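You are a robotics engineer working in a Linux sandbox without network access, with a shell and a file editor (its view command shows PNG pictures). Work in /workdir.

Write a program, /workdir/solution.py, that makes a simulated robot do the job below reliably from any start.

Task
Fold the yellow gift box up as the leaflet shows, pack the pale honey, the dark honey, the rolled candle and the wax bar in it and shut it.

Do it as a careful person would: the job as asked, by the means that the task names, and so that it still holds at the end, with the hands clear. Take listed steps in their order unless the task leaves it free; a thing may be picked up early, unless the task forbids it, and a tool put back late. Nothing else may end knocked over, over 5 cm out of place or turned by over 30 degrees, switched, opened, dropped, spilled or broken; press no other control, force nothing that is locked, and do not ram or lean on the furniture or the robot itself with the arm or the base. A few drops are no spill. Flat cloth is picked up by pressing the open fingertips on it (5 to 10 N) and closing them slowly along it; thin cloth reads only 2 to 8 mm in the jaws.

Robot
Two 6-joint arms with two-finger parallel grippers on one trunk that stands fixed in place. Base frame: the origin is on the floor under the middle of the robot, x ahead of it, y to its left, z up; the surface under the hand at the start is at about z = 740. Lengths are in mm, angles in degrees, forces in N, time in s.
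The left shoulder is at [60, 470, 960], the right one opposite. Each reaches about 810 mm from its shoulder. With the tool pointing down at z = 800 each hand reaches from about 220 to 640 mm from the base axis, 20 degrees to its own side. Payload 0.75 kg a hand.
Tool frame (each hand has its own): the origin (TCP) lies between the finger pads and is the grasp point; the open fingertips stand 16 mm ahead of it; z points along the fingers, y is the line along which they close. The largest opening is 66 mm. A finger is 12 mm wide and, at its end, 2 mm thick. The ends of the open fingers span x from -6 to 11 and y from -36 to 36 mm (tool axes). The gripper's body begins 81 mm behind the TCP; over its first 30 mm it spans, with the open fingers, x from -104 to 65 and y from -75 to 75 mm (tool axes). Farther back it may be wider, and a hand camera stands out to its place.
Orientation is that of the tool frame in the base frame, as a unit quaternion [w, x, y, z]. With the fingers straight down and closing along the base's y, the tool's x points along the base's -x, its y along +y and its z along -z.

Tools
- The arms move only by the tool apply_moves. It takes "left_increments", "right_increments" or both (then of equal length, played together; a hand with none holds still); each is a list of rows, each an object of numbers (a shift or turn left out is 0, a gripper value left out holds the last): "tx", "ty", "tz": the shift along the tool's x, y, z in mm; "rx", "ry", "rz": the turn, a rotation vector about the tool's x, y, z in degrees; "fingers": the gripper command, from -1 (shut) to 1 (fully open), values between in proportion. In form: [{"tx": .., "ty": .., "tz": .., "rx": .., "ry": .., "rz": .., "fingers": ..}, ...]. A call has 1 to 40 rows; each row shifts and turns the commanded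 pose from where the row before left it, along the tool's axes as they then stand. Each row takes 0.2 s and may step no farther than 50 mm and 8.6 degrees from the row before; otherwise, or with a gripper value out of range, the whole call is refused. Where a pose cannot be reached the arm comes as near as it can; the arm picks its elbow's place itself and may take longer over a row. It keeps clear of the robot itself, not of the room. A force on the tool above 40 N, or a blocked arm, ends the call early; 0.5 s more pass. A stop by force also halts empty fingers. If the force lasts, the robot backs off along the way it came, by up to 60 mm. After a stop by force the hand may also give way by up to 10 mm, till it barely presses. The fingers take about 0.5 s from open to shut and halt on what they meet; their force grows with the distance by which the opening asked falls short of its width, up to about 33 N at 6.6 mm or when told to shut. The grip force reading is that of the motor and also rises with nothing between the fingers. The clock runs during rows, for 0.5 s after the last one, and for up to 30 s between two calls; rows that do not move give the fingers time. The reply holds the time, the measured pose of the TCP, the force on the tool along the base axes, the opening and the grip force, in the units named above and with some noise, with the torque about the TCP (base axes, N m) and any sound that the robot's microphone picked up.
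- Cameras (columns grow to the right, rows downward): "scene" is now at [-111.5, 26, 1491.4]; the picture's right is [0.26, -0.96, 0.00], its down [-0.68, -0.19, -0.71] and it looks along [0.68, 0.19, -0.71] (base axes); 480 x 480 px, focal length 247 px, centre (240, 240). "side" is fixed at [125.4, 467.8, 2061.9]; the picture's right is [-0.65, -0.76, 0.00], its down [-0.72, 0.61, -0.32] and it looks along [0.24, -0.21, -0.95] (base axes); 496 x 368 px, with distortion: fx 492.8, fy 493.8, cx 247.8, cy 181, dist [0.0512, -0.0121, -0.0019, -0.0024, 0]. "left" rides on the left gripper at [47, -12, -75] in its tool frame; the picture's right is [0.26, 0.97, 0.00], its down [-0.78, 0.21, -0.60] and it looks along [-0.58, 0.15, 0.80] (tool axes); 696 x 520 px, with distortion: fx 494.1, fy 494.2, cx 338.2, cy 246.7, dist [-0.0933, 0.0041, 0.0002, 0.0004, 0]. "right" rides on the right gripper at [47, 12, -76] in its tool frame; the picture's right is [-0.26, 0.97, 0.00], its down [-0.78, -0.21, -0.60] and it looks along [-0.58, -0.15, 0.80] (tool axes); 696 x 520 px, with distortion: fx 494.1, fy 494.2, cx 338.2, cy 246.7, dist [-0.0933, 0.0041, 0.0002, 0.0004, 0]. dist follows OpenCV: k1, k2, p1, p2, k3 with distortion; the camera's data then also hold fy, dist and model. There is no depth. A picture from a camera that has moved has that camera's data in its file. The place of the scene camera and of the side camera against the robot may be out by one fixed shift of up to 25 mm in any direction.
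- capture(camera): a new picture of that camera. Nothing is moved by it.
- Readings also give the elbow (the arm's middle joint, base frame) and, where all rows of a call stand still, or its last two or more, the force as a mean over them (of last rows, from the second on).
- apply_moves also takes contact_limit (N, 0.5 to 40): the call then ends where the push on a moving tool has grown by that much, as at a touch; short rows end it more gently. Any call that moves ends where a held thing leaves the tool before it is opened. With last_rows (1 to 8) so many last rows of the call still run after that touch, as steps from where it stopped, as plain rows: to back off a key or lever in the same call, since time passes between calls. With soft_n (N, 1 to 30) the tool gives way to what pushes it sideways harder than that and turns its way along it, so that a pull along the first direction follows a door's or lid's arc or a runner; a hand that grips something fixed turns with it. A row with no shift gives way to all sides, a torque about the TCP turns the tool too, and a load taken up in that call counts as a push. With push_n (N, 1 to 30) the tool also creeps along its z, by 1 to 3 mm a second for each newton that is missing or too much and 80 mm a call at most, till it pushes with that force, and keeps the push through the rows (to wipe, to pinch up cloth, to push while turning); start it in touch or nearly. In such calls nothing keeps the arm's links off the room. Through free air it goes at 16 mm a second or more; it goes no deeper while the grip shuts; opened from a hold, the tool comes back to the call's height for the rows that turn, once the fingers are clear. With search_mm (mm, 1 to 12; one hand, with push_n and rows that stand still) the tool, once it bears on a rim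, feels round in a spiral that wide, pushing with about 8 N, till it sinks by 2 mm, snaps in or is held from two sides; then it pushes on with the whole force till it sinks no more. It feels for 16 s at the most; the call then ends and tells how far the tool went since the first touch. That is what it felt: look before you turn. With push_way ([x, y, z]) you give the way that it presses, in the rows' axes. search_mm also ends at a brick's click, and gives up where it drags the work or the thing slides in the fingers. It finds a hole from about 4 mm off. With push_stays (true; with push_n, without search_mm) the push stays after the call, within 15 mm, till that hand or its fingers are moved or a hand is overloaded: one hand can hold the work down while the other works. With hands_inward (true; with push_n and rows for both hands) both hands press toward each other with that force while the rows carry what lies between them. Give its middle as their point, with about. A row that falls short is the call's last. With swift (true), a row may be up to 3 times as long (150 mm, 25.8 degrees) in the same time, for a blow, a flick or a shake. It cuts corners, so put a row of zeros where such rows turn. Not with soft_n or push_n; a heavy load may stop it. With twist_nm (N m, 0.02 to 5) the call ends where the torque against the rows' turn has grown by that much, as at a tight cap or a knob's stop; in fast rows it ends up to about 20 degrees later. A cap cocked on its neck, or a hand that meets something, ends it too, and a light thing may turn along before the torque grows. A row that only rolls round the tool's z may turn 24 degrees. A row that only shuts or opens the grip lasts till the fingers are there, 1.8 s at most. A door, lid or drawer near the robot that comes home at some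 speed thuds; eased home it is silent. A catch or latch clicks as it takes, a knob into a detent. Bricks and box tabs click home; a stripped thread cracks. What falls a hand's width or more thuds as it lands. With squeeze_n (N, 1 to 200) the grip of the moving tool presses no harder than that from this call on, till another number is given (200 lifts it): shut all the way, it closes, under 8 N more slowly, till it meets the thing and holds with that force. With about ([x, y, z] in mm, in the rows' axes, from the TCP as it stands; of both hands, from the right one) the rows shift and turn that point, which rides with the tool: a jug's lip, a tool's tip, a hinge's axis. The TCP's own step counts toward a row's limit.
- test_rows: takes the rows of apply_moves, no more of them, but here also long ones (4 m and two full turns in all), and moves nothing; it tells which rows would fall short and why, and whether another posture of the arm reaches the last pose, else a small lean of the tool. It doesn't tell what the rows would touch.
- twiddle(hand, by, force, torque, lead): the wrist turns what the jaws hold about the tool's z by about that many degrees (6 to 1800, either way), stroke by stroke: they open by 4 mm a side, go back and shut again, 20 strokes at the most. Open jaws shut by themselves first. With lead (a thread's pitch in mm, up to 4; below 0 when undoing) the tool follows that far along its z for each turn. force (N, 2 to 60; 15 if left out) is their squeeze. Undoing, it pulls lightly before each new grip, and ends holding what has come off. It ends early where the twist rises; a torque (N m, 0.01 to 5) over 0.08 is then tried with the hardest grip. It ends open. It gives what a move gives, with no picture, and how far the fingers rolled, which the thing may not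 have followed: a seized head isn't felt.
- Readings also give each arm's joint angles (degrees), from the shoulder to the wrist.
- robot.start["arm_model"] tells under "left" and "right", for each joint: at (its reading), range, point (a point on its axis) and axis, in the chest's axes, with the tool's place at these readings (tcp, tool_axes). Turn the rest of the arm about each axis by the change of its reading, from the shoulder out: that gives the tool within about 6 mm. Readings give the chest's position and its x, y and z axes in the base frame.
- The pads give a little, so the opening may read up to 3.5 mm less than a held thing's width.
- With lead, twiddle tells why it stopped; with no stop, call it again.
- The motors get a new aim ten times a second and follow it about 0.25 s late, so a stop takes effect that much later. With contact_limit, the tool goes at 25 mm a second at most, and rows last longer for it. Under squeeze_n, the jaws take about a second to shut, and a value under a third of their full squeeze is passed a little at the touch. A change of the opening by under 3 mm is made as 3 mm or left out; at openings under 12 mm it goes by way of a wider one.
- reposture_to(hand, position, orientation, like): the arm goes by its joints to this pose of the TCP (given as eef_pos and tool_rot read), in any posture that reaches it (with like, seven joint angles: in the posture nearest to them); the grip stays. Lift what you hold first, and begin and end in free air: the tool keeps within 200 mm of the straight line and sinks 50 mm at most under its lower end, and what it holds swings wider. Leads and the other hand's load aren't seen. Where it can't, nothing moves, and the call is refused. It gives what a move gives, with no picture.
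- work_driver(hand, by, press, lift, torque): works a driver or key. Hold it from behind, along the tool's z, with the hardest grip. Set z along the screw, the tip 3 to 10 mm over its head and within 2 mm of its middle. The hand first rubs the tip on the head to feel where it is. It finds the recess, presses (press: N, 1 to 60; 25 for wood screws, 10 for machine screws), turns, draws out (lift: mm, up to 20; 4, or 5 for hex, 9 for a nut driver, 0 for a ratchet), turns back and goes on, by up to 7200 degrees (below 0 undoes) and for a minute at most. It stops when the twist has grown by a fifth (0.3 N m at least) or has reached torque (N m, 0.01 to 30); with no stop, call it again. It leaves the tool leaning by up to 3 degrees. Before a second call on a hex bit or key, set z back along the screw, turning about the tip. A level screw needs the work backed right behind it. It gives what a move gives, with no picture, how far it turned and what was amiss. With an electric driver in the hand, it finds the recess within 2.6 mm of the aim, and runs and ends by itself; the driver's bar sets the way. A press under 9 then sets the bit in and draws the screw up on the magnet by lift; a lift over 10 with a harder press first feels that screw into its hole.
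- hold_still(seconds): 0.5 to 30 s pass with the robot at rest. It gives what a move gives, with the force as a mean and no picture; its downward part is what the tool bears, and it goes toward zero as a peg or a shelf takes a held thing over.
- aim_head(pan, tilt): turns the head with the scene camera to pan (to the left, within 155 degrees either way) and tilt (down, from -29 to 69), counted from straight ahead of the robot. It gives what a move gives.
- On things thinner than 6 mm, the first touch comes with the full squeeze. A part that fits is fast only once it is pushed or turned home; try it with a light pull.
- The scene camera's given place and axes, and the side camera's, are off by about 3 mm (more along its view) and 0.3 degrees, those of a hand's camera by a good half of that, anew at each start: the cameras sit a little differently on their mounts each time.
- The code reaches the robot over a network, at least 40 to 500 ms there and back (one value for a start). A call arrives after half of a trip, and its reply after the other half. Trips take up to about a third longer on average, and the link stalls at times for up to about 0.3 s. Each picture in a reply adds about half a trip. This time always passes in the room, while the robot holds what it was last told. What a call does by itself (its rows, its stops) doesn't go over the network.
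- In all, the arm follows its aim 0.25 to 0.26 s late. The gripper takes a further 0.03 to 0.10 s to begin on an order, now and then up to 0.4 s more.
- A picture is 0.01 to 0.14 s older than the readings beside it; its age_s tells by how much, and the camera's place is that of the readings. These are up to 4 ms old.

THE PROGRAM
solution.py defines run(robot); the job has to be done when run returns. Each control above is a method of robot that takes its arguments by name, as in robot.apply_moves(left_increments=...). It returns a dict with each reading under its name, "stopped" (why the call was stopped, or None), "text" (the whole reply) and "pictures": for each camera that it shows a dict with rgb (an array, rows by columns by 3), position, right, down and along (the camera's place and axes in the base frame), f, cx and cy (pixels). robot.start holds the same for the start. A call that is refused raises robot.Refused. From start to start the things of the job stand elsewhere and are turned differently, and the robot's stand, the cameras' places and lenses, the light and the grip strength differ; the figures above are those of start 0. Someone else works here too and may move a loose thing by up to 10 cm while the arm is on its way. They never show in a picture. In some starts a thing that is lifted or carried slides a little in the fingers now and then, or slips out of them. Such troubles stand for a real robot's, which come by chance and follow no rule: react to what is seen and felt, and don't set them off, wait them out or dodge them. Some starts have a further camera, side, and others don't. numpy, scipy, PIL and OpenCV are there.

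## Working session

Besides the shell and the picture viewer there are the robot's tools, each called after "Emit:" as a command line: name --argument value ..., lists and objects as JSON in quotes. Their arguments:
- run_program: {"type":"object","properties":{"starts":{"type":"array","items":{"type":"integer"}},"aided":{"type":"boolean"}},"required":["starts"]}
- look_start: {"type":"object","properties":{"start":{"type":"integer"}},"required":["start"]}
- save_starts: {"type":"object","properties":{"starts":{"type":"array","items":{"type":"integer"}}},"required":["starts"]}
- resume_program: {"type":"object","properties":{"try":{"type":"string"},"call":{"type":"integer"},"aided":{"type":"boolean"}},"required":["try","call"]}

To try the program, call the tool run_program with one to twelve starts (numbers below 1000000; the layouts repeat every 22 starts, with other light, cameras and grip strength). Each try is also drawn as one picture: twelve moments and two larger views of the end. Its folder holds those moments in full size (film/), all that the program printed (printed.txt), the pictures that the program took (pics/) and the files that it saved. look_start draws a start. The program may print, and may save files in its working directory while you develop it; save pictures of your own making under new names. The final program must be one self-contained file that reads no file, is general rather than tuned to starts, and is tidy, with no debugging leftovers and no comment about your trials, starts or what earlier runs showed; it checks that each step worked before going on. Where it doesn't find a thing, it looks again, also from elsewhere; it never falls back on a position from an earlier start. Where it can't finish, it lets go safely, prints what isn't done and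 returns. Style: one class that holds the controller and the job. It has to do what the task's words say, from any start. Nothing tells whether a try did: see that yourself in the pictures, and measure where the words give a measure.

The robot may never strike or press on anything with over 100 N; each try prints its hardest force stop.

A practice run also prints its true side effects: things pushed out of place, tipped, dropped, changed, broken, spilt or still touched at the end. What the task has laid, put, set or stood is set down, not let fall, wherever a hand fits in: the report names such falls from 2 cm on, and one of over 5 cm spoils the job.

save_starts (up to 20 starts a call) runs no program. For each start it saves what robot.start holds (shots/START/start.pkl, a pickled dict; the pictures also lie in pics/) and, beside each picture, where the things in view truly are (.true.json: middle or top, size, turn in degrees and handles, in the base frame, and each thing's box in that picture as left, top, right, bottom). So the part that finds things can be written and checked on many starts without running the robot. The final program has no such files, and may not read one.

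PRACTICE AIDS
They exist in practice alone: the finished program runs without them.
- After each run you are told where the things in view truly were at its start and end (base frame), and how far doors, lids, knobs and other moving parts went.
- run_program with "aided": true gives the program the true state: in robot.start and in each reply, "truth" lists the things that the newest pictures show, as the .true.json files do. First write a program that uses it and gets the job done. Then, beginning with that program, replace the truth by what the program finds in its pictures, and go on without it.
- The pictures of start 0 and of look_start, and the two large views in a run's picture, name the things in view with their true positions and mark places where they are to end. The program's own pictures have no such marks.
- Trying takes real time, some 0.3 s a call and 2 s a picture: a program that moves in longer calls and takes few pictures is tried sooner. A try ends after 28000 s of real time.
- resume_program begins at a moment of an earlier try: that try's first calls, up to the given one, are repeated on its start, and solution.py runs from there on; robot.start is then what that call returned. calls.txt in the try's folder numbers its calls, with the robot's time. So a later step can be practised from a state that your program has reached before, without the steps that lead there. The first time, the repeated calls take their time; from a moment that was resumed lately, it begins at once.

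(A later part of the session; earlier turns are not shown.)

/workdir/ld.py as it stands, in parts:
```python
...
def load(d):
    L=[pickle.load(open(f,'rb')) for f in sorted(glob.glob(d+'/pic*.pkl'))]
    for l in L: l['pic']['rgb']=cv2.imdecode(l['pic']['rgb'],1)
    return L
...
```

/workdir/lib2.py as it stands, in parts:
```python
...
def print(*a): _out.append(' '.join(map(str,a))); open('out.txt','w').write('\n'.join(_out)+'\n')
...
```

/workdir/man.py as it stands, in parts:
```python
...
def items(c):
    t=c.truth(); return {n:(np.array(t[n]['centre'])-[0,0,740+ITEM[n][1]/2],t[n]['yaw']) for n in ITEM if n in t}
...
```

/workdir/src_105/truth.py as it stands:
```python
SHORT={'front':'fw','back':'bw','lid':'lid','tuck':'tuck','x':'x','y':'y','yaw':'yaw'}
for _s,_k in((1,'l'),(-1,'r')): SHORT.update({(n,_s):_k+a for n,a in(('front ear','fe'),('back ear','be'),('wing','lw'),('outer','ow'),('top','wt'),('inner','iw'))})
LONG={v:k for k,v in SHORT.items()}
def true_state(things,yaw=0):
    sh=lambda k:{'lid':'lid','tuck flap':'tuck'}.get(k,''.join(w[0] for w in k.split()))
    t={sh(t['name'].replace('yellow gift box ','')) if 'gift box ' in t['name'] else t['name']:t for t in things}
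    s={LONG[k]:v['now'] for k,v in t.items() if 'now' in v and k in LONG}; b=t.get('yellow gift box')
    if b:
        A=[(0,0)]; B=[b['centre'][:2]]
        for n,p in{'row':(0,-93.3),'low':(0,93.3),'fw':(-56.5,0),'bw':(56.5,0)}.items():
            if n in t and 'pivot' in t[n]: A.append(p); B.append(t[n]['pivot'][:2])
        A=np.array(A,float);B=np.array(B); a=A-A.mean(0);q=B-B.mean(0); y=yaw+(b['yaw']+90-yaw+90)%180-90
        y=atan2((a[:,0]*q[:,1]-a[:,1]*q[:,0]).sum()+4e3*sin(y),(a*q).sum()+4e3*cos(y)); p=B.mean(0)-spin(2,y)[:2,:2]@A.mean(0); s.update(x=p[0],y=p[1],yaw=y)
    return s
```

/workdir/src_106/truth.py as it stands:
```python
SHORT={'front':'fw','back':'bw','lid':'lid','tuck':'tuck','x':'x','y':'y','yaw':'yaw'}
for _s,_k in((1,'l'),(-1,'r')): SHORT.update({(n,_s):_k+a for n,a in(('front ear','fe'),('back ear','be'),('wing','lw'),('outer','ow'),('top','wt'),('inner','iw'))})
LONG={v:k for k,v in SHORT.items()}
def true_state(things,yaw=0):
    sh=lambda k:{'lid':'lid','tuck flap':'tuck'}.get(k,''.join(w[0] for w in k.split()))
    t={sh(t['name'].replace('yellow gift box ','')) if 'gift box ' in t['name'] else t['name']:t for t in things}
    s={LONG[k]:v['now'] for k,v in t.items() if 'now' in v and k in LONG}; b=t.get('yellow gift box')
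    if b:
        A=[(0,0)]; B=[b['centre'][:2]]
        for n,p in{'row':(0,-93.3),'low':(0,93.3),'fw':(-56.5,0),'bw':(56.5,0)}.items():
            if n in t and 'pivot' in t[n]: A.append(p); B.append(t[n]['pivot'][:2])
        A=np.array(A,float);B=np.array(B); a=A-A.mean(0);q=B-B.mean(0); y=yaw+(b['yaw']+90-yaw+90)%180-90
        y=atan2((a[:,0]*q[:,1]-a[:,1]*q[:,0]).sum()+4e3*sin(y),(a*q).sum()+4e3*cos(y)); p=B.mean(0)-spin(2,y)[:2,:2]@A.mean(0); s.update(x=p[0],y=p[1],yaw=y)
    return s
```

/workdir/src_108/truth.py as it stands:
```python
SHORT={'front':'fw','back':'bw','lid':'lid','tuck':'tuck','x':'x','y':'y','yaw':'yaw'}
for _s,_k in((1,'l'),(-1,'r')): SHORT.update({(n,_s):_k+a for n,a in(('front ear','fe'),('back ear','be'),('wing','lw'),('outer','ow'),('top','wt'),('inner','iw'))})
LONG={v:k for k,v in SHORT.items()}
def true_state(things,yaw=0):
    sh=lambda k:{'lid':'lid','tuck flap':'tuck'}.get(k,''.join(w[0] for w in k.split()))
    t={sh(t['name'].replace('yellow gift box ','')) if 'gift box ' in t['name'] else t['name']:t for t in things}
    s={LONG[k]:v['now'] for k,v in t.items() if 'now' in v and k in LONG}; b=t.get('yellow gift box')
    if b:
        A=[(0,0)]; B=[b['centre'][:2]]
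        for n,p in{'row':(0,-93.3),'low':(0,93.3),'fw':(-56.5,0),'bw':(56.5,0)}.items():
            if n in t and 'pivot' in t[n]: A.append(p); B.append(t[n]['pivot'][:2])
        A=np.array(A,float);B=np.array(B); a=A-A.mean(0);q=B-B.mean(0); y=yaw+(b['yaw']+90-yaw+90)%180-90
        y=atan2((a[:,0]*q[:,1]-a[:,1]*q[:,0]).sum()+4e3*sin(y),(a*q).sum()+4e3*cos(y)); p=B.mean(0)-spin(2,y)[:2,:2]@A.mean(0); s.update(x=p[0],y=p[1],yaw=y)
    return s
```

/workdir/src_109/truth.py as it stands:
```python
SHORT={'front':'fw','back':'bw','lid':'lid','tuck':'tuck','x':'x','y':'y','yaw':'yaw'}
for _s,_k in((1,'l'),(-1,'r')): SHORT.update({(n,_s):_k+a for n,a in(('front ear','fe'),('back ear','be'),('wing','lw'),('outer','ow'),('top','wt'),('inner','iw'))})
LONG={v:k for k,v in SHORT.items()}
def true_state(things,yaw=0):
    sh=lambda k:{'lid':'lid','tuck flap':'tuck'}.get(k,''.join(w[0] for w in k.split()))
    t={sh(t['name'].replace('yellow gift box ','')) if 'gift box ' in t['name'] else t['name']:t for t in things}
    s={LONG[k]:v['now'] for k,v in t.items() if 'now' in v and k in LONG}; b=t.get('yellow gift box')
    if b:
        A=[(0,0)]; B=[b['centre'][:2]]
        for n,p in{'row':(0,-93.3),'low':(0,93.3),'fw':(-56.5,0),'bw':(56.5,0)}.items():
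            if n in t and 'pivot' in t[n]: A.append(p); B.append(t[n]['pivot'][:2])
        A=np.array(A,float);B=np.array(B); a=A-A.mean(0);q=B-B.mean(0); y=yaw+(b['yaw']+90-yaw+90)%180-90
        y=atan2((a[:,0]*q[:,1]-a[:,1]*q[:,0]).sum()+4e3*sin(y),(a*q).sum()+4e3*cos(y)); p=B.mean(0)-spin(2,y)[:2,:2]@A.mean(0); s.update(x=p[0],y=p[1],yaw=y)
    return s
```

```bash
cd /workdir; cat src/4_room.py; cat lg sm tr keep; cat src/dev.py; cat full.txt
```

```text
# ---------------------------------------------------------------- seeing the room

BOARD, BOARD_SPOTS = 8, lattice((-40, 40), (-50, 50), [0])
LEAFLET_LEAN, LEAFLET_WIDTH, LEAFLET_DEPTH, LEAFLET_HEIGHT = 36, 420, 193, 265
MAP_X, MAP_Y = np.arange(0, 1000, 5), np.arange(-700, 900, 5)
MAP = lattice(MAP_X, MAP_Y, [TABLE_Z]).reshape(len(MAP_X), len(MAP_Y), 3)


def find_pattern(image, outlines):
    """The place on the map at which flat shapes cover an image's high values best, and how well they do."""
    image, best = np.pad(image, 62), (None, -np.inf)
    for yaw in range(-180, 180, 3):
        shape = np.zeros((125, 125), np.float32)
        for outline in outlines:
            cv2.fillConvexPoly(shape, (apply(turn(Z, yaw), outline)[:, 1::-1] / 5 + 62).round().astype(np.int32), 1)
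        agreement = cv2.matchTemplate(image, 2 * shape - cv2.dilate(shape, np.ones((7, 7))), cv2.TM_CCORR) / shape.sum()
        i, j = np.unravel_index(agreement.argmax(), agreement.shape)
        best = max(best, (np.array([MAP_X[i], MAP_Y[j], yaw], float), agreement[i, j]), key=lambda option: option[1])
    return best


def find_blank(view):
    return find_pattern(sample(view.card, project(view, MAP)), [panel.corners for panel in PANELS.values()])


def yellow_spots(view):
    """A map of how much each place looks like a small yellow thing that stands free."""
    tint = sample(view.gold, project(view, MAP + 35 * Z))
    return cv2.blur(tint, (5, 5)) - cv2.medianBlur((255 * tint).astype(np.uint8), 17) / np.float32(255) * 1.5


def find_board(view):
    """The place of the board, told by the four things on it, and how clearly the three faintest of them show."""
    spots = yellow_spots(view)
    places = lattice(MAP_X[::2], MAP_Y[::2], range(0, 180, 10))
    cells = ((apply(on_table(part), BOARD_SPOTS)[..., 1::-1] - (MAP_Y[0], MAP_X[0])) / 5 for part in np.array_split(places, 20))
    scores = np.concatenate([np.sort(sample(spots, part))[:, :3].mean(1) for part in cells])
    return places[scores.argmax()], scores.max()


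def standing(place):
    """The pose of a thing whose foot is at a place (x, y, yaw, height over the table)."""
    return shift(z=place[3]) @ on_table(place[:3])


def outline_match(views, name, place, bands):
    """What share of the outline of a thing's yellow part shows, tested at these distances in pixels to either side."""
    total = shown = 0
    for view in views:
        hull = cv2.convexHull(project(view, apply(standing(place), GOODS[name].solid)).astype(np.float32))[:, 0]
        hull = np.vstack([hull, hull[:1]])
        run = np.r_[0, np.cumsum(norm(np.diff(hull, axis=0)))]
        points = np.stack([np.interp(np.linspace(0, run[-1], 60, endpoint=False), run, values) for values in hull.T], 1)
        normals = unit((np.roll(points, -1, 0) - np.roll(points, 1, 0)) @ [[0, -1], [1, 0]])
        inside, outside = (sample(view.gold, points + way * normals * np.reshape(bands, (-1, 1, 1))) for way in (-1, 1))
        seen = sample(view.open, points)
        total, shown = total + (np.tanh(5 * (inside - outside)) * seen).mean(), shown + seen.mean()
    return total / max(shown, .9)


def match_good(views, name, spot):
    """The place near a spot at which a thing matches best, on the board or on the table, and how well."""
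    matches = []
    for yaw, height in lattice((0, 60, 120) if name == "wax bar" else [0], (0, BOARD)):
        place = np.r_[spot[:2], yaw, height]
        for bands, step in ((3, 7, 12), 6), ((1.5, 3), 1):
            place, score = climb(lambda at: outline_match(views, name, at, bands), place, step * np.array([1, 1, 2, 0]), 3)
        matches.append((place, score))
    place, _ = max(matches, key=lambda match: match[1])
    clear = [view for view in views if sample(view.open, project(view, apply(standing(place), GOODS[name].solid))).mean() > .8]
    scores = [climb(lambda at: outline_match([view], name, at, (1.5, 3)) - .02 * norm(at - place), place, (1, 1, 0, 0), 2)[1]
              for view in clear]
    return place, np.mean(scores or [0])


def still_there(view, name, place):
    """Whether a close view shows a thing within a few millimetres of its place."""
    nearby = place + lattice((-4, 0, 4), (-4, 0, 4), [0], (-2, 2))
    return max(outline_match([view], name, spot, (4, 8, 14)) for spot in nearby) > .45


def paleness(views, place):
    """Above 0 if the side of a jar is bright and yellowish, below 0 if it is dark and reddish."""
    points = apply(standing(place), drum(18, (14, 18, 22, 26)))
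    values = [[0]]
    for view in views:
        pixels = project(view, points[unit(points[:, :2] - place[:2]) @ unit(view.camera[:2, 3] - place[:2]) > .5])
        red, green, _ = sample(view.rgb, pixels)[sample(view.open, pixels) > .9].T
        values.append(green / (red + 5) + green / 255 - 1)
    return np.median(np.concatenate(values))


def find_goods(views, names, middle):
    """The places of those of the named things that the views show round a point."""
    spots = np.max([yellow_spots(view) for view in views], 0)
    peaks = MAP[(spots > .1) & (spots == cv2.dilate(spots, np.ones((11, 11)))) & (norm(MAP[..., :2] - middle[:2]) < 220)]
    matches = [[match_good(views, name, peak) for peak in peaks] for name in names]
    merits = [[max(score, .53) + paleness(views, place) * {"pale honey": .1, "dark honey": -.1}.get(name, 0) * (score > .53)
               for place, score in row] for name, row in zip(names, matches)]
    pairs = zip(*linear_sum_assignment(np.array(merits), maximize=True))
    return {names[row]: matches[row][column][0] for row, column in pairs if matches[row][column][1] > .53}


def board_under(goods, guess):
    """The place of the board that puts most of the goods on their spots."""
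    def nearness(place):
        spots = apply(on_table(place), BOARD_SPOTS)[:, :2]
        return -sum(np.log(25 + norm(spots - good[:2]).min() ** 2) for good in goods.values())

    return max((climb(nearness, guess + (0, 0, yaw), (8, 8, 8), 4) for yaw in range(0, 180, 30)), key=lambda peak: peak[1])[0]


def leaflet_likeness(views, places, pitch):
    """How well a leaflet, white with three rows of three yellow drawings, fits the views with its foot at each place."""
    across, up = lattice(np.arange(-200, 201, pitch), np.arange(5, 280, pitch)).T
    aside, above = abs(wrap(across * 360 / 135)) * 135 / 360, abs(wrap((up - 49) * 360 / 92)) * 92 / 360
    drawn = np.where(up < 95, (aside / 53) ** 3 + (above / 34) ** 3 < 1, .6 * (np.hypot(aside / 31, above / 36) < 1))
    points = apply(on_table(places), np.c_[up * sin(LEAFLET_LEAN), across, up * cos(LEAFLET_LEAN)])
    total = shown = 0
    for view in views:
        tint, seen = (sample(image, project(view, points)) for image in (view.tint, view.open))
        count = seen.sum(-1, keepdims=True) + 1e-6
        a, b = (seen * (values - (values * seen).sum(-1, keepdims=True) / count) for values in (tint, drawn))
        total = total + count[..., 0] * (a * b).sum(-1) / np.sqrt((a * a + 1e-3 * seen).sum(-1) * (b * b).sum(-1) + 1e-6)
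        shown = shown + count[..., 0]
    return total / (shown + .15 * len(drawn))


def find_leaflet(view):
    places = lattice(np.arange(400, 950, 20), np.arange(-300, 700, 20), np.arange(-45, 46, 15))
    scores = np.concatenate([leaflet_likeness([view], part, 20) for part in np.array_split(places, 20)])
    peaks = [climb(lambda place: leaflet_likeness([view], place, 10), places[index], (8, 8, 4), 3)
             for index in np.argsort(-scores)[:12]]
    return max(peaks, key=lambda peak: peak[1])


def find_table(view, inside):
    """The outline of the part of the table that the view shows round a point on it, as rows (nx, ny, offset)."""
    rgb, card = (sample(image, project(view, MAP)) for image in (view.rgb, view.card))
    grey = (rgb.min(2) > .72 * rgb.max(2)) & (rgb.max(2) > 95)
    top = cv2.morphologyEx((grey | (card > 0)).astype(np.uint8), cv2.MORPH_CLOSE, np.ones((3, 3)))
    top = cv2.morphologyEx(top * (MAP[..., 0] > 230), cv2.MORPH_OPEN, np.ones((7, 7)))
    labels = cv2.connectedComponents(top)[1]
    label = np.bincount(labels[(norm(MAP[..., :2] - inside) < 150) & (top > 0)]).argmax()
    return ConvexHull(MAP[labels == label][:, :2]).equations


def gap_to_tray(points):
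    """How far points of the box frame keep from the folded box and its upright lid."""
    blocks = ((0, 0, 0), (60, 96, 66)), ((80, 0, 0), (26, 138, 232))
    return np.min([(abs(points - middle) - half).max(-1) for middle, half in blocks], 0)


def clearance(room, points):
    """How far each point keeps from the leaflet, the goods, their board, the robot's deck and the left arm's foot."""
    height = points[..., 2] - TABLE_Z
    deck = np.maximum(points[..., 0] - 185, np.maximum(height - 93, 40 - height))
    foot = np.maximum(norm(points[..., :2] - (60, 470)) - 90, 40 - height)
    behind, across, _ = np.moveaxis(apply(invert(on_table(room.leaflet)), points), -1, 0)
    leaflet = np.max([height * sin(LEAFLET_LEAN) - behind * cos(LEAFLET_LEAN), -behind, behind - LEAFLET_DEPTH,
                      abs(across) - LEAFLET_WIDTH / 2, height - LEAFLET_HEIGHT], 0)
    gaps = [deck, foot, leaflet] + [np.maximum(norm(points[..., :2] - place[:2]) - 22, 2 * (height - place[3] - 39))
                                    for place in room.goods.values()]
    if room.board is not None:
        beside = (abs(apply(invert(on_table(room.board)), points)[..., :2]) - (80, 100)).max(-1)
        gaps.append(np.maximum(beside, 5 * (height - BOARD)))
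    return np.min(gaps, 0)


#!/bin/bash
# ./lg NNN start from to
awk -v a=$3 -v b=$4 '{if($1 ~ /^[0-9]+$/) n=$1; if(n>=a&&n<=b) print}' /workdir/data/$1_start$2/out.txt | grep -vE "^[0-9]+ (${5:-travel|reposture})" | sed 's/  */ /g; s/\[ /[/g; s/stopped in //; s/; the commanded pose is now the [a-z]*//' | cut -c1-150
#!/bin/bash
# summary of runs: ./sm NNN [pattern]
for d in /workdir/runs/$1_*; do echo "== $(basename $d): $(grep '^#' $d/out.txt | tail -1)"; grep -E "${2:-FAIL|HALT}" $d/out.txt | sed 's/  */ /g' | cut -c1-${3:-150}; done
#!/bin/bash
# ./tr NNN fromstep tostep 'regex of creases'
for d in /workdir/data/$1_*; do echo "== ${d##*_}"; awk "/step$2 /,/step$3 /" $d/out.txt | grep -vE "settle|travel|PLACE" | sed 's/  */ /g; s/\[ /[/g' | awk -v p="^($4)=" '/^#/{printf "\n%s %s ",$1,$3;next}/FAIL/{printf "FAIL ";next}/heard/{printf "CLICK ";next}/LOOK/{next}{o="";for(i=1;i<=NF;i++) if($i~p) o=o $i " "; printf "%s|",o}'; echo; done
for d in /workdir/runs/$1_*; do t=/workdir/data/$(basename $d); mkdir -p $t; cp -n $d/*.pkl $d/out.txt $t/; done
import pickle,glob,traceback,time,copy
np.set_printoptions(precision=1,suppress=True,linewidth=200)
_out=[]
def say(*a): _out.append(' '.join(map(str,a))); open('out.txt','w').write('\n'.join(_out)+'\n')
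class Count:
    def __init__(s,r): s.r=r; s.start=r.start; s.Refused=r.Refused; s.n=0; s.hook=None
    def __getattr__(s,a):
        def f(**k):
            r=getattr(s.r,a)(**k); s.n+=1; return r
        return f
class Dev(GiftBoxJob):
    verbose=0
    def __init__(s,robot,run=None,n=0):
        s.done=0; s.tr=[]
        r=Count(robot); s.log=[]; s.saves={}; s.T={}; s.things={}; s.t0=time.time()
        if run: s.__dict__.update(pickle.loads(pickle.load(open(glob.glob(f'/workdir/*/{run}/states.pkl')[0],'rb'))[n])); s.robot=r; s.reply=robot.start; r.n=n
        else: super().__init__(r)
    def save(s,tag=''):
        s.saves[s.robot.n]=pickle.dumps({k:v for k,v in s.__dict__.items() if k not in('robot','reply','log','saves','t0','verbose','survey')})
        pickle.dump(s.saves,open('states.pkl','wb'))
        if tag: say(f"#{s.robot.n} {tag} t={s.reply['clock']:.0f}",*([__import__('resource').getrusage(0).ru_maxrss//1000] if tag=='END' else []))
    def truth(s):
        t=s.reply.get('truth',[]); s.things.update({x['name']:x for x in t}); return true_state(t,s.state['yaw'])
    def capture(s,camera):
        p=super().capture(camera); T=s.truth(); s.T.update(T)
        s.log.append(dict(n=s.robot.n,cam=camera,pic=dict(p,rgb=cv2.imencode('.webp',p['rgb'],[cv2.IMWRITE_WEBP_QUALITY,101])[1]),q=s.read_joints(s.arm),T=dict(s.T),things=dict(s.things),seen=[x['name'] for x in s.reply.get('truth',[])],state=dict(s.state),changes=dict(s.changes),locked=set(s.locked),
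            arm=SimpleNamespace(**{**s.arm.__dict__,'views':[]}),room=copy.deepcopy(s.room),stack=[f.name for f in traceback.extract_stack()][-8:-1]))
        pickle.dump(s.log[-1],open(f'pic{s.robot.n:04d}.pkl','wb')); s.log[-1]=0; return p
    def rep(s,tag=''):
        T=s.truth(); ch={k:v for k,v in T.items() if k in CREASES and abs(v-s.T.get(k,0))>1.5}; s.T.update(ch); b=''
        if 'x' in T: b=f"box{apply(invert(s.box),[T['x'],T['y'],s.things['yellow gift box']['centre'][2]]).round().astype(int)}{T['yaw']-s.state['yaw']:.0f}/{s.things['yellow gift box']['tilt']}"
        say(s.robot.n,tag,s.aimed()[:3,3].round().astype(int),'e',(s.reached()-s.aimed())[:3,3],'F',(s.box[:3,:3].T@s.reply[s.arm.name+'_force']).round().astype(int),'w',s.width,b,' '.join(f'{SHORT[k]}={v:.0f}' for k,v in ch.items()))
    def call(s,control,**k):
        try: super().call(control,**k)
        except RuntimeError as e: s.rep('STOP '+str(e)[:100]); raise
        ex=[l for l in s.reply['text'].split('\n') if l and not l.startswith(('left','right','clock','chest','head','stop'))]
        if ex: say(s.robot.n,*ex)
        s.rep([f.name for f in traceback.extract_stack() if f.name not in('call','play','go')][-1])
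    def look(s):
        ch=list(s.changes); n=len(s.log)
        try: super().look()
        finally:
            T=s.T; d=[s.state[k]-T.get(k,0) for k in STATE[:3]]
            say('LOOK',len(s.log)-n,s.place,'d',np.array(d),*[f'{SHORT[k]}={s.state[k]:.0f}/{T.get(k,0):.0f}' for k in CREASES if k in ch or T and abs(s.state[k]-T.get(k,0))>6])
    def look_at_goods(s,*a):
        try: super().look_at_goods(*a)
        finally: say('GOODS',s.arm.name,*[f"{k[:4]} {v} d{v[:2]-s.things[k]['centre'][:2] if k in s.things else ''}" for k,v in s.room.goods.items() if k in a[1]])
    def better_place(s,name,grips):
        p=super().better_place(name,grips); say('PLACE',name,s.place,'->',p,s.merits(STAGES[name],np.array([s.place,p]))); return p
    def work(s,first=None,last=99):
        steps=sum(([(None,s.carry,n)]*bool(n)+[(n,*x) for x in xs] for _,n,xs in s.plan()),[])
        for i in range(s.done if first is None else first,min(last+1,len(steps))):
            n,f,*a=steps[i]; s.done=i; s.save(f'step{i} {f.__name__}{a}')
            def g(*a):
                try: return f(*a)
                except RuntimeError as e: say('FAIL',f.__name__,a,str(e)[:90]); s.save(); raise
            if i==0: s.survey=g
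            try: s.insist(n,g,*a)
            finally: s.__dict__.pop('survey',0)
        s.done=i+1; s.save('END')
def run(robot):
    try: job(robot)
    except Exception as e: say('HALT',[l.strip() for l in traceback.format_exc().split('\n') if '^^' not in l][-2:-7:-1] if type(e) is not RuntimeError else e)
def which(robot,*opts):
    """picks the saved state whose clock is nearest"""
    def t(o): return float(re.search(rf'^#{o[1]} .*t=(\d+)',open(f'/workdir/data/{o[0]}/out.txt').read(),re.M)[1])
    return min(opts,key=lambda o:abs(t(o)-robot.start['clock'])+np.abs(pickle.loads(pickle.load(open(f'/workdir/data/{o[0]}/states.pkl','rb'))[o[1]])['left'].command[:3,3]-robot.start['left_eef_pos']).sum()/10)
_st=still_there
def still_there(view,name,place):
    r=_st(view,name,place); say('STILL',name,r,'%.2f'%max(outline_match([view],name,p,(4,8,14)) for p in place+lattice((-4,0,4),(-4,0,4),[0],(-2,2)))); return r
ATTEMPTS=3
def job(robot): Dev(robot).work()
```

```bash
cd /workdir; echo S7; ./lg 109 7 404 460 xxx | head -70; echo S16; ./lg 109 16 406 440 xxx | head -50
```

```text
S7
405 travel [-197 -313 185] e [-1.6 -0.1 -0.3] F [7 -18 2] w 66.0 box[-9 3 1]-0/0 
407 travel [-95 -274 185] e [-0.1 -0.9 -4.6] F [-2 3 0] w 66.0 box[-9 3 1]-0/0 
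409 travel [-243 -220 318] e [-1.3 0.7 0.7] F [4 -11 3] w 66.0 box[-9 3 1]-0/0 
411 travel [-127 -174 318] e [0. -0.8 -2.2] F [-2 3 -1] w 66.0 box[-9 3 1]-0/0 
413 travel [-303 -277 309] e [-0.2 1.4 -5.6] F [0 1 2] w 66.0 box[-9 3 1]0/0 
415 travel [-45 -175 310] e [0.3 -2.4 -9.4] F [0 0 -1] w 66.0 box[-9 3 1]-0/0 
GOODS left dark [444.8 -81.5 16.5 8. ] d[-46.2 -50.5]
FAIL pack ('dark honey',) not seen: dark honey
417 travel [-67 225 300] e [0.3 0.9 1.5] F [6 -1 3] w 66.0 box[-9 3 1]-0/0 
418 travel [-276 -691 300] e [1.9 1.4 -3.8] F [4 -1 -1] w 66.0 box[-9 3 1]-0/0 
419 travel [-118 76 280] e [0.3 -1.2 -2. ] F [1 -1 4] w 66.0 box[-9 3 1]-0/0 
LOOK 1 [475.4 304.6 12.8] d [9.8 -1.5 0. ]
PLACE packing [475.4 304.6 12.8] -> [475.4 304.6 12.8] [30. 30.]
421 travel [-196 -313 185] e [-1.9 0.1 -0.2] F [5 -16 4] w 66.0 box[-9 4 1]-0/0 
423 travel [-95 -273 185] e [-0.8 -1.2 -3.9] F [-1 -1 1] w 66.0 box[-9 4 1]-0/0 
425 travel [-242 -220 318] e [-1.3 -0.3 0.5] F [4 -13 4] w 66.0 box[-9 4 1]-0/0 
427 travel [-127 -174 318] e [-1.1 -0.3 0.2] F [4 -6 1] w 66.0 box[-9 4 1]-0/0 
429 travel [-302 -277 309] e [-1.4 0.9 -5.5] F [0 3 1] w 66.0 box[-9 3 1]0/0 
431 travel [-45 -174 310] e [0.9 -2.1 -9.3] F [5 -7 6] w 66.0 box[-9 4 1]-0/0 
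GOODS left dark [444.8 -81.5 16.5 8. ] d[-46.2 -50.5]
FAIL pack ('dark honey',) not seen: dark honey
433 travel [-67 226 300] e [-2.3 -0.8 1.2] F [7 -1 2] w 66.0 box[-9 4 1]0/0 
434 travel [-275 -691 300] e [1.2 2. -3.4] F [3 -1 -2] w 66.0 box[-9 4 1]0/0 
435 travel [-118 76 280] e [-1.1 -0.7 -2.9] F [1 -1 4] w 66.0 box[-9 4 1]-0/0 
LOOK 1 [474.9 305.6 12.7] d [9.3 -0.5 -0.1]
PLACE packing [474.9 305.6 12.7] -> [474.9 305.6 12.7] [30. 30.]
437 travel [-195 -314 185] e [-1.3 -0.2 -0.6] F [6 -19 2] w 66.0 box[-9 3 1]0/0 
439 travel [-94 -275 185] e [-0.3 -0.9 -4.3] F [4 -6 3] w 66.0 box[-9 3 1]0/0 
441 travel [-242 -221 318] e [-0.8 1.4 0.3] F [4 -12 4] w 66.0 box[-9 3 1]0/0 
443 travel [-126 -175 318] e [0.3 -1.3 -2.4] F [-1 0 1] w 66.0 box[-9 3 1]0/0 
445 travel [-301 -279 309] e [-1.3 0. -6. ] F [0 -1 2] w 66.0 box[-9 2 1]0/0 
447 travel [-44 -176 310] e [0.6 -1.4 -12. ] F [4 -6 4] w 66.0 box[-9 3 1]0/0 
GOODS left dark [444.8 -81.5 16.5 8. ] d[-46.2 -50.5]
FAIL pack ('dark honey',) not seen: dark honey
HALT not seen: dark honey
S16
407 travel [-15 218 300] e [-2.6 0.1 -2.4] F [-6 1 -5] w 66.0 box[-3 3 1]-0/0 
408 travel [-60 -507 197] e [-0.7 0.2 -4.1] F [-17 -3 -4] w 66.0 box[-3 3 1]-0/0 
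410 travel [-94 -402 197] e [3.9 2.7 -4.4] F [-16 -7 -3] w 66.0 box[-3 3 1]-0/0 
GOODS right dark [555.8 -116.8 -19. 8. ] d[0.8 -2.8]
412 travel [-53 -451 89] e [1.4 2.3 -4.2] F [2 1 3] w 66.0 box[-3 3 1]-0/0 
STILL dark honey True 0.87
414 take [-21 -438 28] e [0.4 3.1 -2.6] F [-10 -3 3] w 66.0 box[-3 3 1]-0/0 
415 settle [-21 -438 28] e [1.9 0.3 -3.3] F [12 4 -4] w 66.0 box[-3 3 1]-0/0 
416 settle [-21 -438 28] e [0.7 -0.5 -1.2] F [10 3 -6] w 66.0 box[-3 3 1]-0/0 
417 grip [-21 -438 28] e [-0.5 -0.9 -1.3] F [7 2 0] w 37.2 box[-3 3 1]-0/0 
418 take [-21 -438 73] e [-0.6 0.2 -5.6] F [-2 0 -6] w 37.2 box[-3 3 1]-0/0 
419 travel [-211 -252 65] e [-0.2 1.7 -2.1] F [2 0 2] w 36.8 box[-3 3 1]-0/0 
420 set_down [-211 -252 26] e [-0.9 0.9 -1.5] F [0 0 2] w 36.8 box[-3 3 1]0/0 
421 settle [-211 -252 26] e [0.1 -0.8 -2.8] F [6 4 -6] w 36.8 box[-3 3 1]-0/0 
422 settle [-211 -252 26] e [-1.7 -0.4 -2.5] F [2 2 -6] w 36.8 box[-3 3 1]-0/0 
423 set_down [-211 -252 20] e [-0.6 0.9 0.1] F [-7 -5 10] w 37.0 box[-3 3 1]0/0 
424 grip [-211 -252 20] e [-0.5 1.2 -0.1] F [0 0 0] w 44.8 box[-3 3 1]0/0 
425 set_down [-211 -252 95] e [2.3 2.5 -4. ] F [0 0 -5] w 44.8 box[-3 3 1]-0/0 
426 travel [-307 -676 300] e [3. -0.2 -1.6] F [7 0 0] w 66.0 box[-3 3 1]-0/0 
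427 travel [-274 -210 196] e [1.1 -1.5 -2.6] F [1 -3 3] w 66.0 box[-3 3 1]0/0 
429 travel [-167 -192 196] e [0.7 -0.8 -3.5] F [-1 -2 3] w 66.0 box[-3 3 1]0/0 
GOODS left dark [319.2 2.8 9. 0. ] d[2.2 -1.2]
431 travel [-193 -219 77] e [2.8 2.1 -2.7] F [1 -1 3] w 66.0 box[-3 3 1]0/0 
STILL dark honey True 0.94
433 take [-213 -255 20] e [0.8 0. -5.9] F [-3 8 4] w 66.0 box[-3 3 1]0/0 
434 settle [-213 -255 20] e [-0.4 -1. -3.3] F [2 -9 -6] w 66.0 box[-3 3 1]0/0 
435 settle [-213 -255 20] e [0.8 -0.6 0.5] F [2 -8 -6] w 66.0 box[-3 3 1]0/0 
436 grip [-213 -255 20] e [1. 1.8 -0.1] F [1 -4 0] w 38.2 box[-3 3 1]0/0 
437 take [-213 -255 65] e [-0.1 -0.7 -0.8] F [1 -1 -6] w 38.2 box[-3 3 1]0/0 
438 STOP row 4 (left hand): the held thing left the tool o [-199 -240 82] e [0. 0. 0.] F [1 -3 0] w 4.8 box[-3 3 1]0/0 
FAIL pack ('dark honey',) row 4 (left hand): the held thing left the tool
439 travel [-199 -240 306] e [3.6 -0.1 -3.8] F [0 0 -6] w 0.0 box[-3 3 1]0/0 
440 reposture [-199 -240 306] e [188.6 455.6 -8.1] F [8 -2 2] w 0.0 box[-3 3 1]-0/0 
```

```bash
cd /workdir; grep '^#' data/109_start12/out.txt | tail -8; ./lg 109 12 505 575 | head -80
```

```text
#455 step23 pack['wax bar'] t=1009
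#494 step24 carry['wings'] t=1084
#505 step25 fold_wing[-1] t=1104
#526 step26 fold_wing[1] t=1147
#536 step27 free_box[] t=1175
#540 step28 look[] t=1186
#542 step29 carry['lid'] t=1188
#553 step30 fold_tuck[] t=1207
509 approach [-43 -82 76] e [0. -1.4 -2.2] F [-6 -7 4] w 0.0 box[2 2 1]0/0 
510 settle [-43 -82 76] e [-0.7 0.2 -2.5] F [-1 -3 -1] w 0.0 box[2 2 1]0/0 
511 settle [-43 -82 76] e [-0.2 0.8 0.7] F [1 2 -5] w 0.0 box[2 2 1]0/0 
512 hold_box [-43 -82 68] e [1.3 2. 4.5] F [-6 -7 7] w 0.0 box[2 2 1]-0/0 
513 press [-43 -82 68] e [1.4 1.5 4.5] F [5 5 13] w 0.0 box[2 2 2]-0/0 
514 press [-43 -82 68] e [1.3 1.1 4.4] F [7 9 18] w 0.0 box[2 2 2]0/0 
LOOK 1 [377.8 247.6 14.9] d [-1.2 -3.2 -0. ] liw=89/96
518 settle [57 -130 141] e [-1.7 0.9 -1.4] F [0 0 2] w 29.8 box[2 3 1]0/0 
519 settle [57 -130 141] e [0.3 1.6 0.5] F [-10 15 -1] w 29.8 box[2 3 1]0/0 
520 grip [57 -130 141] e [0.7 1.4 0.8] F [-11 15 0] w 1.9 box[2 3 1]0/0 
521 fold_wing [45 -36 141] e [0.9 -3.4 0.7] F [-5 0 0] w 2.2 box[5 1 1]-2/0 rlw=158 lid=-3 tuck=-34
522 wait [45 -36 141] e [0.8 -3.4 0.7] F [-6 1 0] w 2.2 box[5 1 1]-2/0 
523 fold_wing [45 -36 141] e [3.7 -0.9 3.2] F [3 -5 0] w 30.4 box[5 1 1]-2/0 rlw=137 lid=-9 tuck=-16
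524 fold_wing [42 -22 184] e [2. -1.1 1.2] F [0 0 -6] w 30.4 box[5 1 1]-2/0 lid=-2 rlw=91
LOOK 1 [380.8 247.2 13.2] d [-1.2 -2.8 0.1] tuck=3/-16 liw=89/96 rlw=90/91
#526 step26 fold_wing[1] t=1147
528 settle [58 130 140] e [1. -0.1 -1.1] F [8 -2 -1] w 30.1 box[2 2 1]-0/0 
529 settle [58 130 140] e [-0. -0.3 -0.7] F [7 -2 -2] w 30.1 box[2 2 1]-0/0 
530 grip [58 130 140] e [-0.4 0.1 -0.9] F [6 -1 -1] w 1.9 box[2 2 1]-0/0 
531 fold_wing [45 36 141] e [-0.1 2.5 1.4] F [-6 9 2] w 2.6 box[2 2 2]-0/0 llw=159 lid=-4 tuck=-35
532 wait [45 36 141] e [-0.1 2.7 1.3] F [-7 9 1] w 2.6 box[1 2 2]1/0 
533 fold_wing [45 36 141] e [1.4 -0.5 1.8] F [-3 4 4] w 30.4 box[1 2 1]1/0 llw=137 lid=-9 tuck=-20
534 fold_wing [42 22 184] e [-0.5 0.1 -0. ] F [0 0 -5] w 30.4 box[1 2 1]1/0 tuck=-17 lid=-2 llw=91
LOOK 1 [379.2 247.3 13.6] d [-1.8 -2.3 -0.1] tuck=2/-17 llw=94/91 liw=89/96
#536 step27 free_box[] t=1175
537 free_box [-236 -283 203] e [2.3 -0.1 1.2] F [4 5 -4] w 0.0 box[2 1 1]0/0 
#540 step28 look[] t=1186
LOOK 1 [379.3 245.9 14. ] d [-1.5 -3.5 0. ] tuck=2/-17 liw=89/96
#542 step29 carry['lid'] t=1188
PLACE lid [379.3 245.9 14. ] -> [445. 250. 26.] [3.8 30. ]
544 approach [-58 0 21] e [-2.3 0.5 -0.5] F [0 -1 3] w 40.0 box[2 3 1]-0/0 
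545 settle [-58 0 21] e [0.1 2.4 -0.4] F [-4 6 2] w 40.0 box[2 3 1]-0/0 
546 settle [-58 0 21] e [0.1 0.2 0.9] F [2 -4 -4] w 40.0 box[2 3 1]-0/0 
547 take_front_wall [-58 0 21] e [-0.1 0.6 0.4] F [1 1 5] w 1.9 box[2 3 2]0/0 
548 grip [-58 0 21] e [-0.2 0.5 0.4] F [1 1 5] w 1.9 box[2 3 2]0/0 
549 carry [8 -24 21] e [-1.2 0.7 0.3] F [-8 7 8] w 1.9 box[66 -9 1]13/0 
550 grip [-58 0 21] e [-1.6 0.8 0.3] F [-1 1 0] w 29.8 box[1 3 1]1/0 
551 carry [-60 0 61] e [-0.3 -0.9 0.1] F [1 1 -4] w 29.8 box[1 3 1]1/0 
LOOK 1 [443.6 250.8 26.4] d [-1.1 -2.5 -0.2] tuck=2/-17 liw=89/96
PLACE lid [443.6 250.8 26.4] -> [443.6 250.8 26.4] [29.9 29.9]
#553 step30 fold_tuck[] t=1207
555 settle [62 0 218] e [0.9 1. 2.1] F [-2 3 7] w 30.1 box[3 1 1]1/0 tuck=-46 lid=5 bw=91
556 settle [62 0 218] e [-0.1 1. -0.6] F [1 1 9] w 30.1 box[3 1 1]1/0 tuck=-51 lid=7
557 grip [62 0 218] e [-1.4 -0.1 -7.6] F [1 -1 2] w 0.0 box[3 1 1]1/0 tuck=-24 lid=-1
FAIL fold_tuck () the fingers hold 0.0 mm instead of the card
558 grip [62 0 218] e [-2.2 -0.6 -9.5] F [2 -2 4] w 30.1 box[3 1 1]1/0 lid=-4
559 let_go [61 -1 249] e [-2. -0.1 -5. ] F [-8 7 -4] w 30.1 box[3 1 1]1/0 lid=-1
LOOK 1 [443.2 250.8 26.4] d [-1.6 -2.5 -0.2] tuck=1/-24 liw=89/96
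PLACE lid [443.2 250.8 26.4] -> [443.2 250.8 26.4] [29.5 29.5]
565 settle [64 0 218] e [1.2 -0. -0.6] F [7 -7 6] w 30.1 box[3 1 1]1/0 tuck=-50
566 settle [64 0 218] e [-1.4 0.1 2.8] F [8 -10 4] w 30.1 box[3 1 1]1/0 tuck=-44
567 grip [64 0 218] e [-2.7 0.1 5.2] F [7 -8 6] w 0.0 box[3 1 1]1/0 tuck=-42 lid=10
FAIL fold_tuck () the fingers hold 0.0 mm instead of the card
568 grip [64 0 218] e [-3. -0.1 5.1] F [-1 1 -1] w 30.1 box[3 1 1]1/0 tuck=-24 lid=-2
569 let_go [62 0 263] e [-1.7 1.1 -1.6] F [1 0 -4] w 30.1 box[3 1 1]1/0 
LOOK 1 [443.2 250.7 26.4] d [-1.6 -2.6 -0.3] tuck=1/-24 liw=89/96
PLACE lid [443.2 250.7 26.4] -> [443.2 250.7 26.4] [29.5 29.5]
575 settle [66 0 218] e [0.4 0.3 -0.3] F [4 -3 9] w 30.1 box[3 1 1]1/0 tuck=-50 lid=5
```

```bash
cd /workdir; cat ld.py st.py; grep '^#' data/109_start7/out.txt | tail -5; python3 -c "
import pickle,glob
last=None
for f in sorted(glob.glob('data/109_start7/pic*.pkl')):
    l=pickle.load(open(f,'rb'))
    t=l['things'].get('dark honey')
    s=str((t['centre'],t.get('tilt'))) if t else None
    if s!=last: print(l['n'],s,l['stack'][-4:])
    last=s
"; ./tr 109 25 27 'tuck' | cut -c1-200
```

```text
import glob,pickle,time,sys
exec(compile(''.join(open(_f).read() for _f in sorted(glob.glob('/workdir/src/[0-9]*.py'))),'solution.py','exec'))
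from plot import grid
np.set_printoptions(precision=1,suppress=True,linewidth=200)
exec(open('/workdir/src/truth.py').read())
def mkarm(start,h):
    import lib3
    k=lib3.Kin(start,h); return SimpleNamespace(name=h,sign=k.sg,shoulder=k.o,limits=k.rng,errors=np.zeros(15),mount=invert(lib3.tool(start,h))@camera_pose(start['pictures'][h]))
def readq(arm,r):
    import lib3
    return nearest_joints(arm,lib3.tool(r,arm.name),lib3.joints(r,arm.name))
def draw(v,flip=True):
    im=(v.rgb[...,::-1]*(.6+.4*v.open[...,None])).astype(np.uint8).copy(); e=v.edges
    for p,n,f,m in zip(e.pixel,e.normal,e.found,e.miss): cv2.circle(im,tuple(((p+n*m)*8).astype(int).tolist()),10,(255,0,0) if f and abs(m)<2 else (0,0,255),-1,16,3)
    return im[::-1,::-1].copy() if flip else im
def load(d):
    L=[pickle.load(open(f,'rb')) for f in sorted(glob.glob(d+'/pic*.pkl'))]
    for l in L: l['pic']['rgb']=cv2.imdecode(l['pic']['rgb'],1)
    return L
def vw(l,arm=None): return make_view(l['pic']) if l['cam'] in('scene','side') else make_view(l['pic'],arm or l['arm'],l['q'])
from ld import *
def state(run,n):
    j=GiftBoxJob.__new__(GiftBoxJob); j.__dict__.update(pickle.loads(pickle.load(open(glob.glob(f'/workdir/*/{run}/states.pkl')[0],'rb'))[n])); return j
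#365 step17 square_side[1] t=789
#370 step18 look[] t=798
#372 step19 carry['packing'] t=800
#383 step20 pack['pale honey'] t=824
#404 step21 pack['dark honey'] t=861
8 ([437.0, -80.0, 767.0], 0) ['insist', 'g', 'survey', 'search']
404 ([491.0, -31.0, 760.0], 90) ['look', 'look', 'photograph', 'snapshot']
== start0

#491 fold_wing[-1] ||||||tuck=-30 ||tuck=-14 ||
#512 fold_wing[1] |tuck=-31 ||tuck=-13 ||
#522 free_box[] 
== start1

#522 fold_wing[-1] ||||||tuck=-39 ||tuck=-19 ||
#542 fold_wing[1] |tuck=-30 ||tuck=-14 |tuck=-16 |
#552 free_box[] 
== start10

#496 fold_wing[-1] ||||||tuck=-33 ||tuck=-17 ||
#517 fold_wing[1] |tuck=-29 ||tuck=-12 ||
#527 free_box[] 
== start11

#501 fold_wing[-1] ||||||tuck=-32 ||tuck=-16 ||
#522 fold_wing[1] |tuck=-31 ||tuck=-14 ||
#531 free_box[] 
== start12

#505 fold_wing[-1] ||||||tuck=-34 ||tuck=-16 ||
#526 fold_wing[1] |tuck=-35 ||tuck=-20 |tuck=-17 |
#536 free_box[] 
== start13

#465 fold_wing[-1] ||||||tuck=-26 ||tuck=-12 ||
#486 fold_wing[1] |tuck=-30 ||tuck=-13 ||
#498 free_box[] 
== start15

#480 fold_wing[-1] ||||||tuck=-31 ||tuck=-14 ||
#501 fold_wing[1] |tuck=-33 ||tuck=-17 ||
#511 free_box[] 
== start16

== start7

== start8

#515 fold_wing[-1] ||||||tuck=-38 ||tuck=-21 |tuck=-19 |
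#536 fold_wing[1] |tuck=-33 ||tuck=-21 |tuck=-19 |
#546 free_box[] 
```

```bash
cd /workdir; ./lg 109 7 383 404 xxx; python3 -c "
import pickle,glob
for f in sorted(glob.glob('data/109_start7/pic*.pkl')):
    l=pickle.load(open(f,'rb'))
    if 370<l['n']<410: print(l['n'],[(k[:4],t['centre'],t.get('tilt')) for k,t in l['things'].items() if k in l['seen'] and k in ('pale honey','dark honey','rolled candle','wax bar')])
"; sed -n 1,255p src/3_vision.py | grep -n "def fit_box" ; ls runs/109_start7
```

```text
384 travel [-257 -350 201] e [-1.8 2.9 -9.3] F [-2 14 -2] w 66.0 box[-8 2 1]-0/0 
386 travel [-141 -316 202] e [-0.8 0. -14.9] F [-2 7 -4] w 66.0 box[-8 2 1]-0/0 
GOODS left pale [387.5 -137.2 -1.5 8. ] d[7.5 -1.2]
388 travel [-184 -385 85] e [-0.9 0.7 -4.1] F [0 -2 3] w 66.0 box[-8 2 1]-0/0 
STILL pale honey True 0.75
390 take [-172 -424 28] e [-0.8 1.4 -4.1] F [-4 14 2] w 66.0 box[-8 2 1]-0/0 
391 settle [-172 -424 28] e [-0.3 -1.6 2.3] F [1 -6 -3] w 66.0 box[-8 2 1]-0/0 
392 settle [-172 -424 28] e [1.1 -0.8 1.9] F [4 -16 -4] w 66.0 box[-8 2 1]-0/0 
393 grip [-172 -424 28] e [1.2 -1. 2.1] F [3 -11 0] w 38.4 box[-8 2 1]-0/0 
394 take [-172 -424 73] e [-1.1 -0.5 0.1] F [-1 2 -4] w 38.4 box[-8 2 1]-0/0 
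395 travel [8 -170 98] e [-0.4 -0.3 -1.3] F [5 -9 -4] w 38.4 box[-9 2 1]0/0 
396 pack [28 -40 68] e [1.3 0.8 -5.2] F [-4 5 1] w 38.4 box[-9 2 1]0/0 
397 set_down [28 -40 29] e [0.5 0.6 -3.2] F [-2 1 6] w 38.4 box[-9 2 1]0/0 
398 settle [28 -40 29] e [-0.1 -0.6 -3.3] F [4 -5 -6] w 38.4 box[-9 2 1]0/0 
399 settle [28 -40 29] e [0.4 -1.1 -0.4] F [6 -5 -6] w 38.4 box[-9 2 1]0/0 
400 set_down [28 -40 23] e [0.8 0.4 2.6] F [-5 5 12] w 38.4 box[-9 2 1]0/0 
401 grip [28 -40 23] e [-0.5 -0.3 -3.3] F [0 0 2] w 46.4 box[-10 -1 1]2/0 
402 set_down [28 -40 98] e [0. 0.7 1.4] F [-1 0 -4] w 46.4 box[-10 -1 1]2/0 
403 travel [-121 72 280] e [-0.6 0.9 1.6] F [4 -3 0] w 66.0 box[-10 -1 1]2/0 
LOOK 1 [475.3 305. 12.9] d [9.7 -1.2 0.1]
#404 step21 pack['dark honey'] t=861
372 [('pale', [380.0, -136.0, 767.0], 0), ('dark', [437.0, -80.0, 767.0], 0), ('roll', [449.0, -208.0, 765.0], 0), ('wax ', [507.0, -152.0, 758.0], 0)]
383 [('pale', [380.0, -136.0, 767.0], 0), ('dark', [437.0, -80.0, 767.0], 0), ('roll', [449.0, -208.0, 765.0], 0), ('wax ', [507.0, -152.0, 758.0], 0)]
385 [('pale', [380.0, -136.0, 767.0], 0), ('dark', [437.0, -80.0, 767.0], 0), ('roll', [449.0, -208.0, 765.0], 0), ('wax ', [507.0, -152.0, 758.0], 0)]
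387 [('pale', [380.0, -136.0, 767.0], 0), ('dark', [437.0, -80.0, 767.0], 0), ('roll', [449.0, -208.0, 765.0], 0), ('wax ', [507.0, -152.0, 758.0], 0)]
389 [('pale', [380.0, -136.0, 767.0], 0), ('dark', [437.0, -80.0, 767.0], 0), ('roll', [449.0, -208.0, 765.0], 0), ('wax ', [507.0, -152.0, 758.0], 0)]
404 [('pale', [497.0, 275.0, 762.0], 0), ('dark', [491.0, -31.0, 760.0], 90), ('roll', [449.0, -208.0, 765.0], 0), ('wax ', [507.0, -152.0, 758.0], 0)]
406 [('pale', [497.0, 275.0, 762.0], 0), ('dark', [491.0, -31.0, 760.0], 90), ('roll', [449.0, -208.0, 765.0], 0), ('wax ', [507.0, -152.0, 758.0], 0)]
408 [('pale', [497.0, 275.0, 762.0], 0), ('dark', [491.0, -31.0, 760.0], 90), ('roll', [449.0, -208.0, 765.0], 0), ('wax ', [507.0, -152.0, 758.0], 0)]
222:def fit_box(views, before, changes, locked):
calls.txt
film
film.png
out.txt
pic0008.pkl
pic0010.pkl
pic0012.pkl
pic0014.pkl
pic0016.pkl
pic0018.pkl
pic0020.pkl
pic0022.pkl
pic0024.pkl
pic0026.pkl
pic0029.pkl
pic0031.pkl
pic0033.pkl
pic0035.pkl
pic0037.pkl
pic0040.pkl
pic0049.pkl
pic0063.pkl
pic0078.pkl
pic0092.pkl
pic0104.pkl
pic0114.pkl
pic0132.pkl
pic0151.pkl
pic0153.pkl
pic0183.pkl
pic0213.pkl
pic0217.pkl
pic0227.pkl
pic0256.pkl
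pic0267.pkl
pic0280.pkl
pic0293.pkl
pic0302.pkl
pic0330.pkl
pic0359.pkl
pic0372.pkl
pic0383.pkl
pic0385.pkl
pic0387.pkl
pic0389.pkl
pic0404.pkl
pic0406.pkl
pic0408.pkl
pic0410.pkl
pic0412.pkl
pic0414.pkl
pic0416.pkl
pic0420.pkl
pic0422.pkl
pic0424.pkl
pic0426.pkl
pic0428.pkl
pic0430.pkl
pic0432.pkl
pic0436.pkl
pic0438.pkl
pic0440.pkl
pic0442.pkl
pic0444.pkl
pic0446.pkl
pic0448.pkl
pics
printed.txt
solution.py
states.pkl
```

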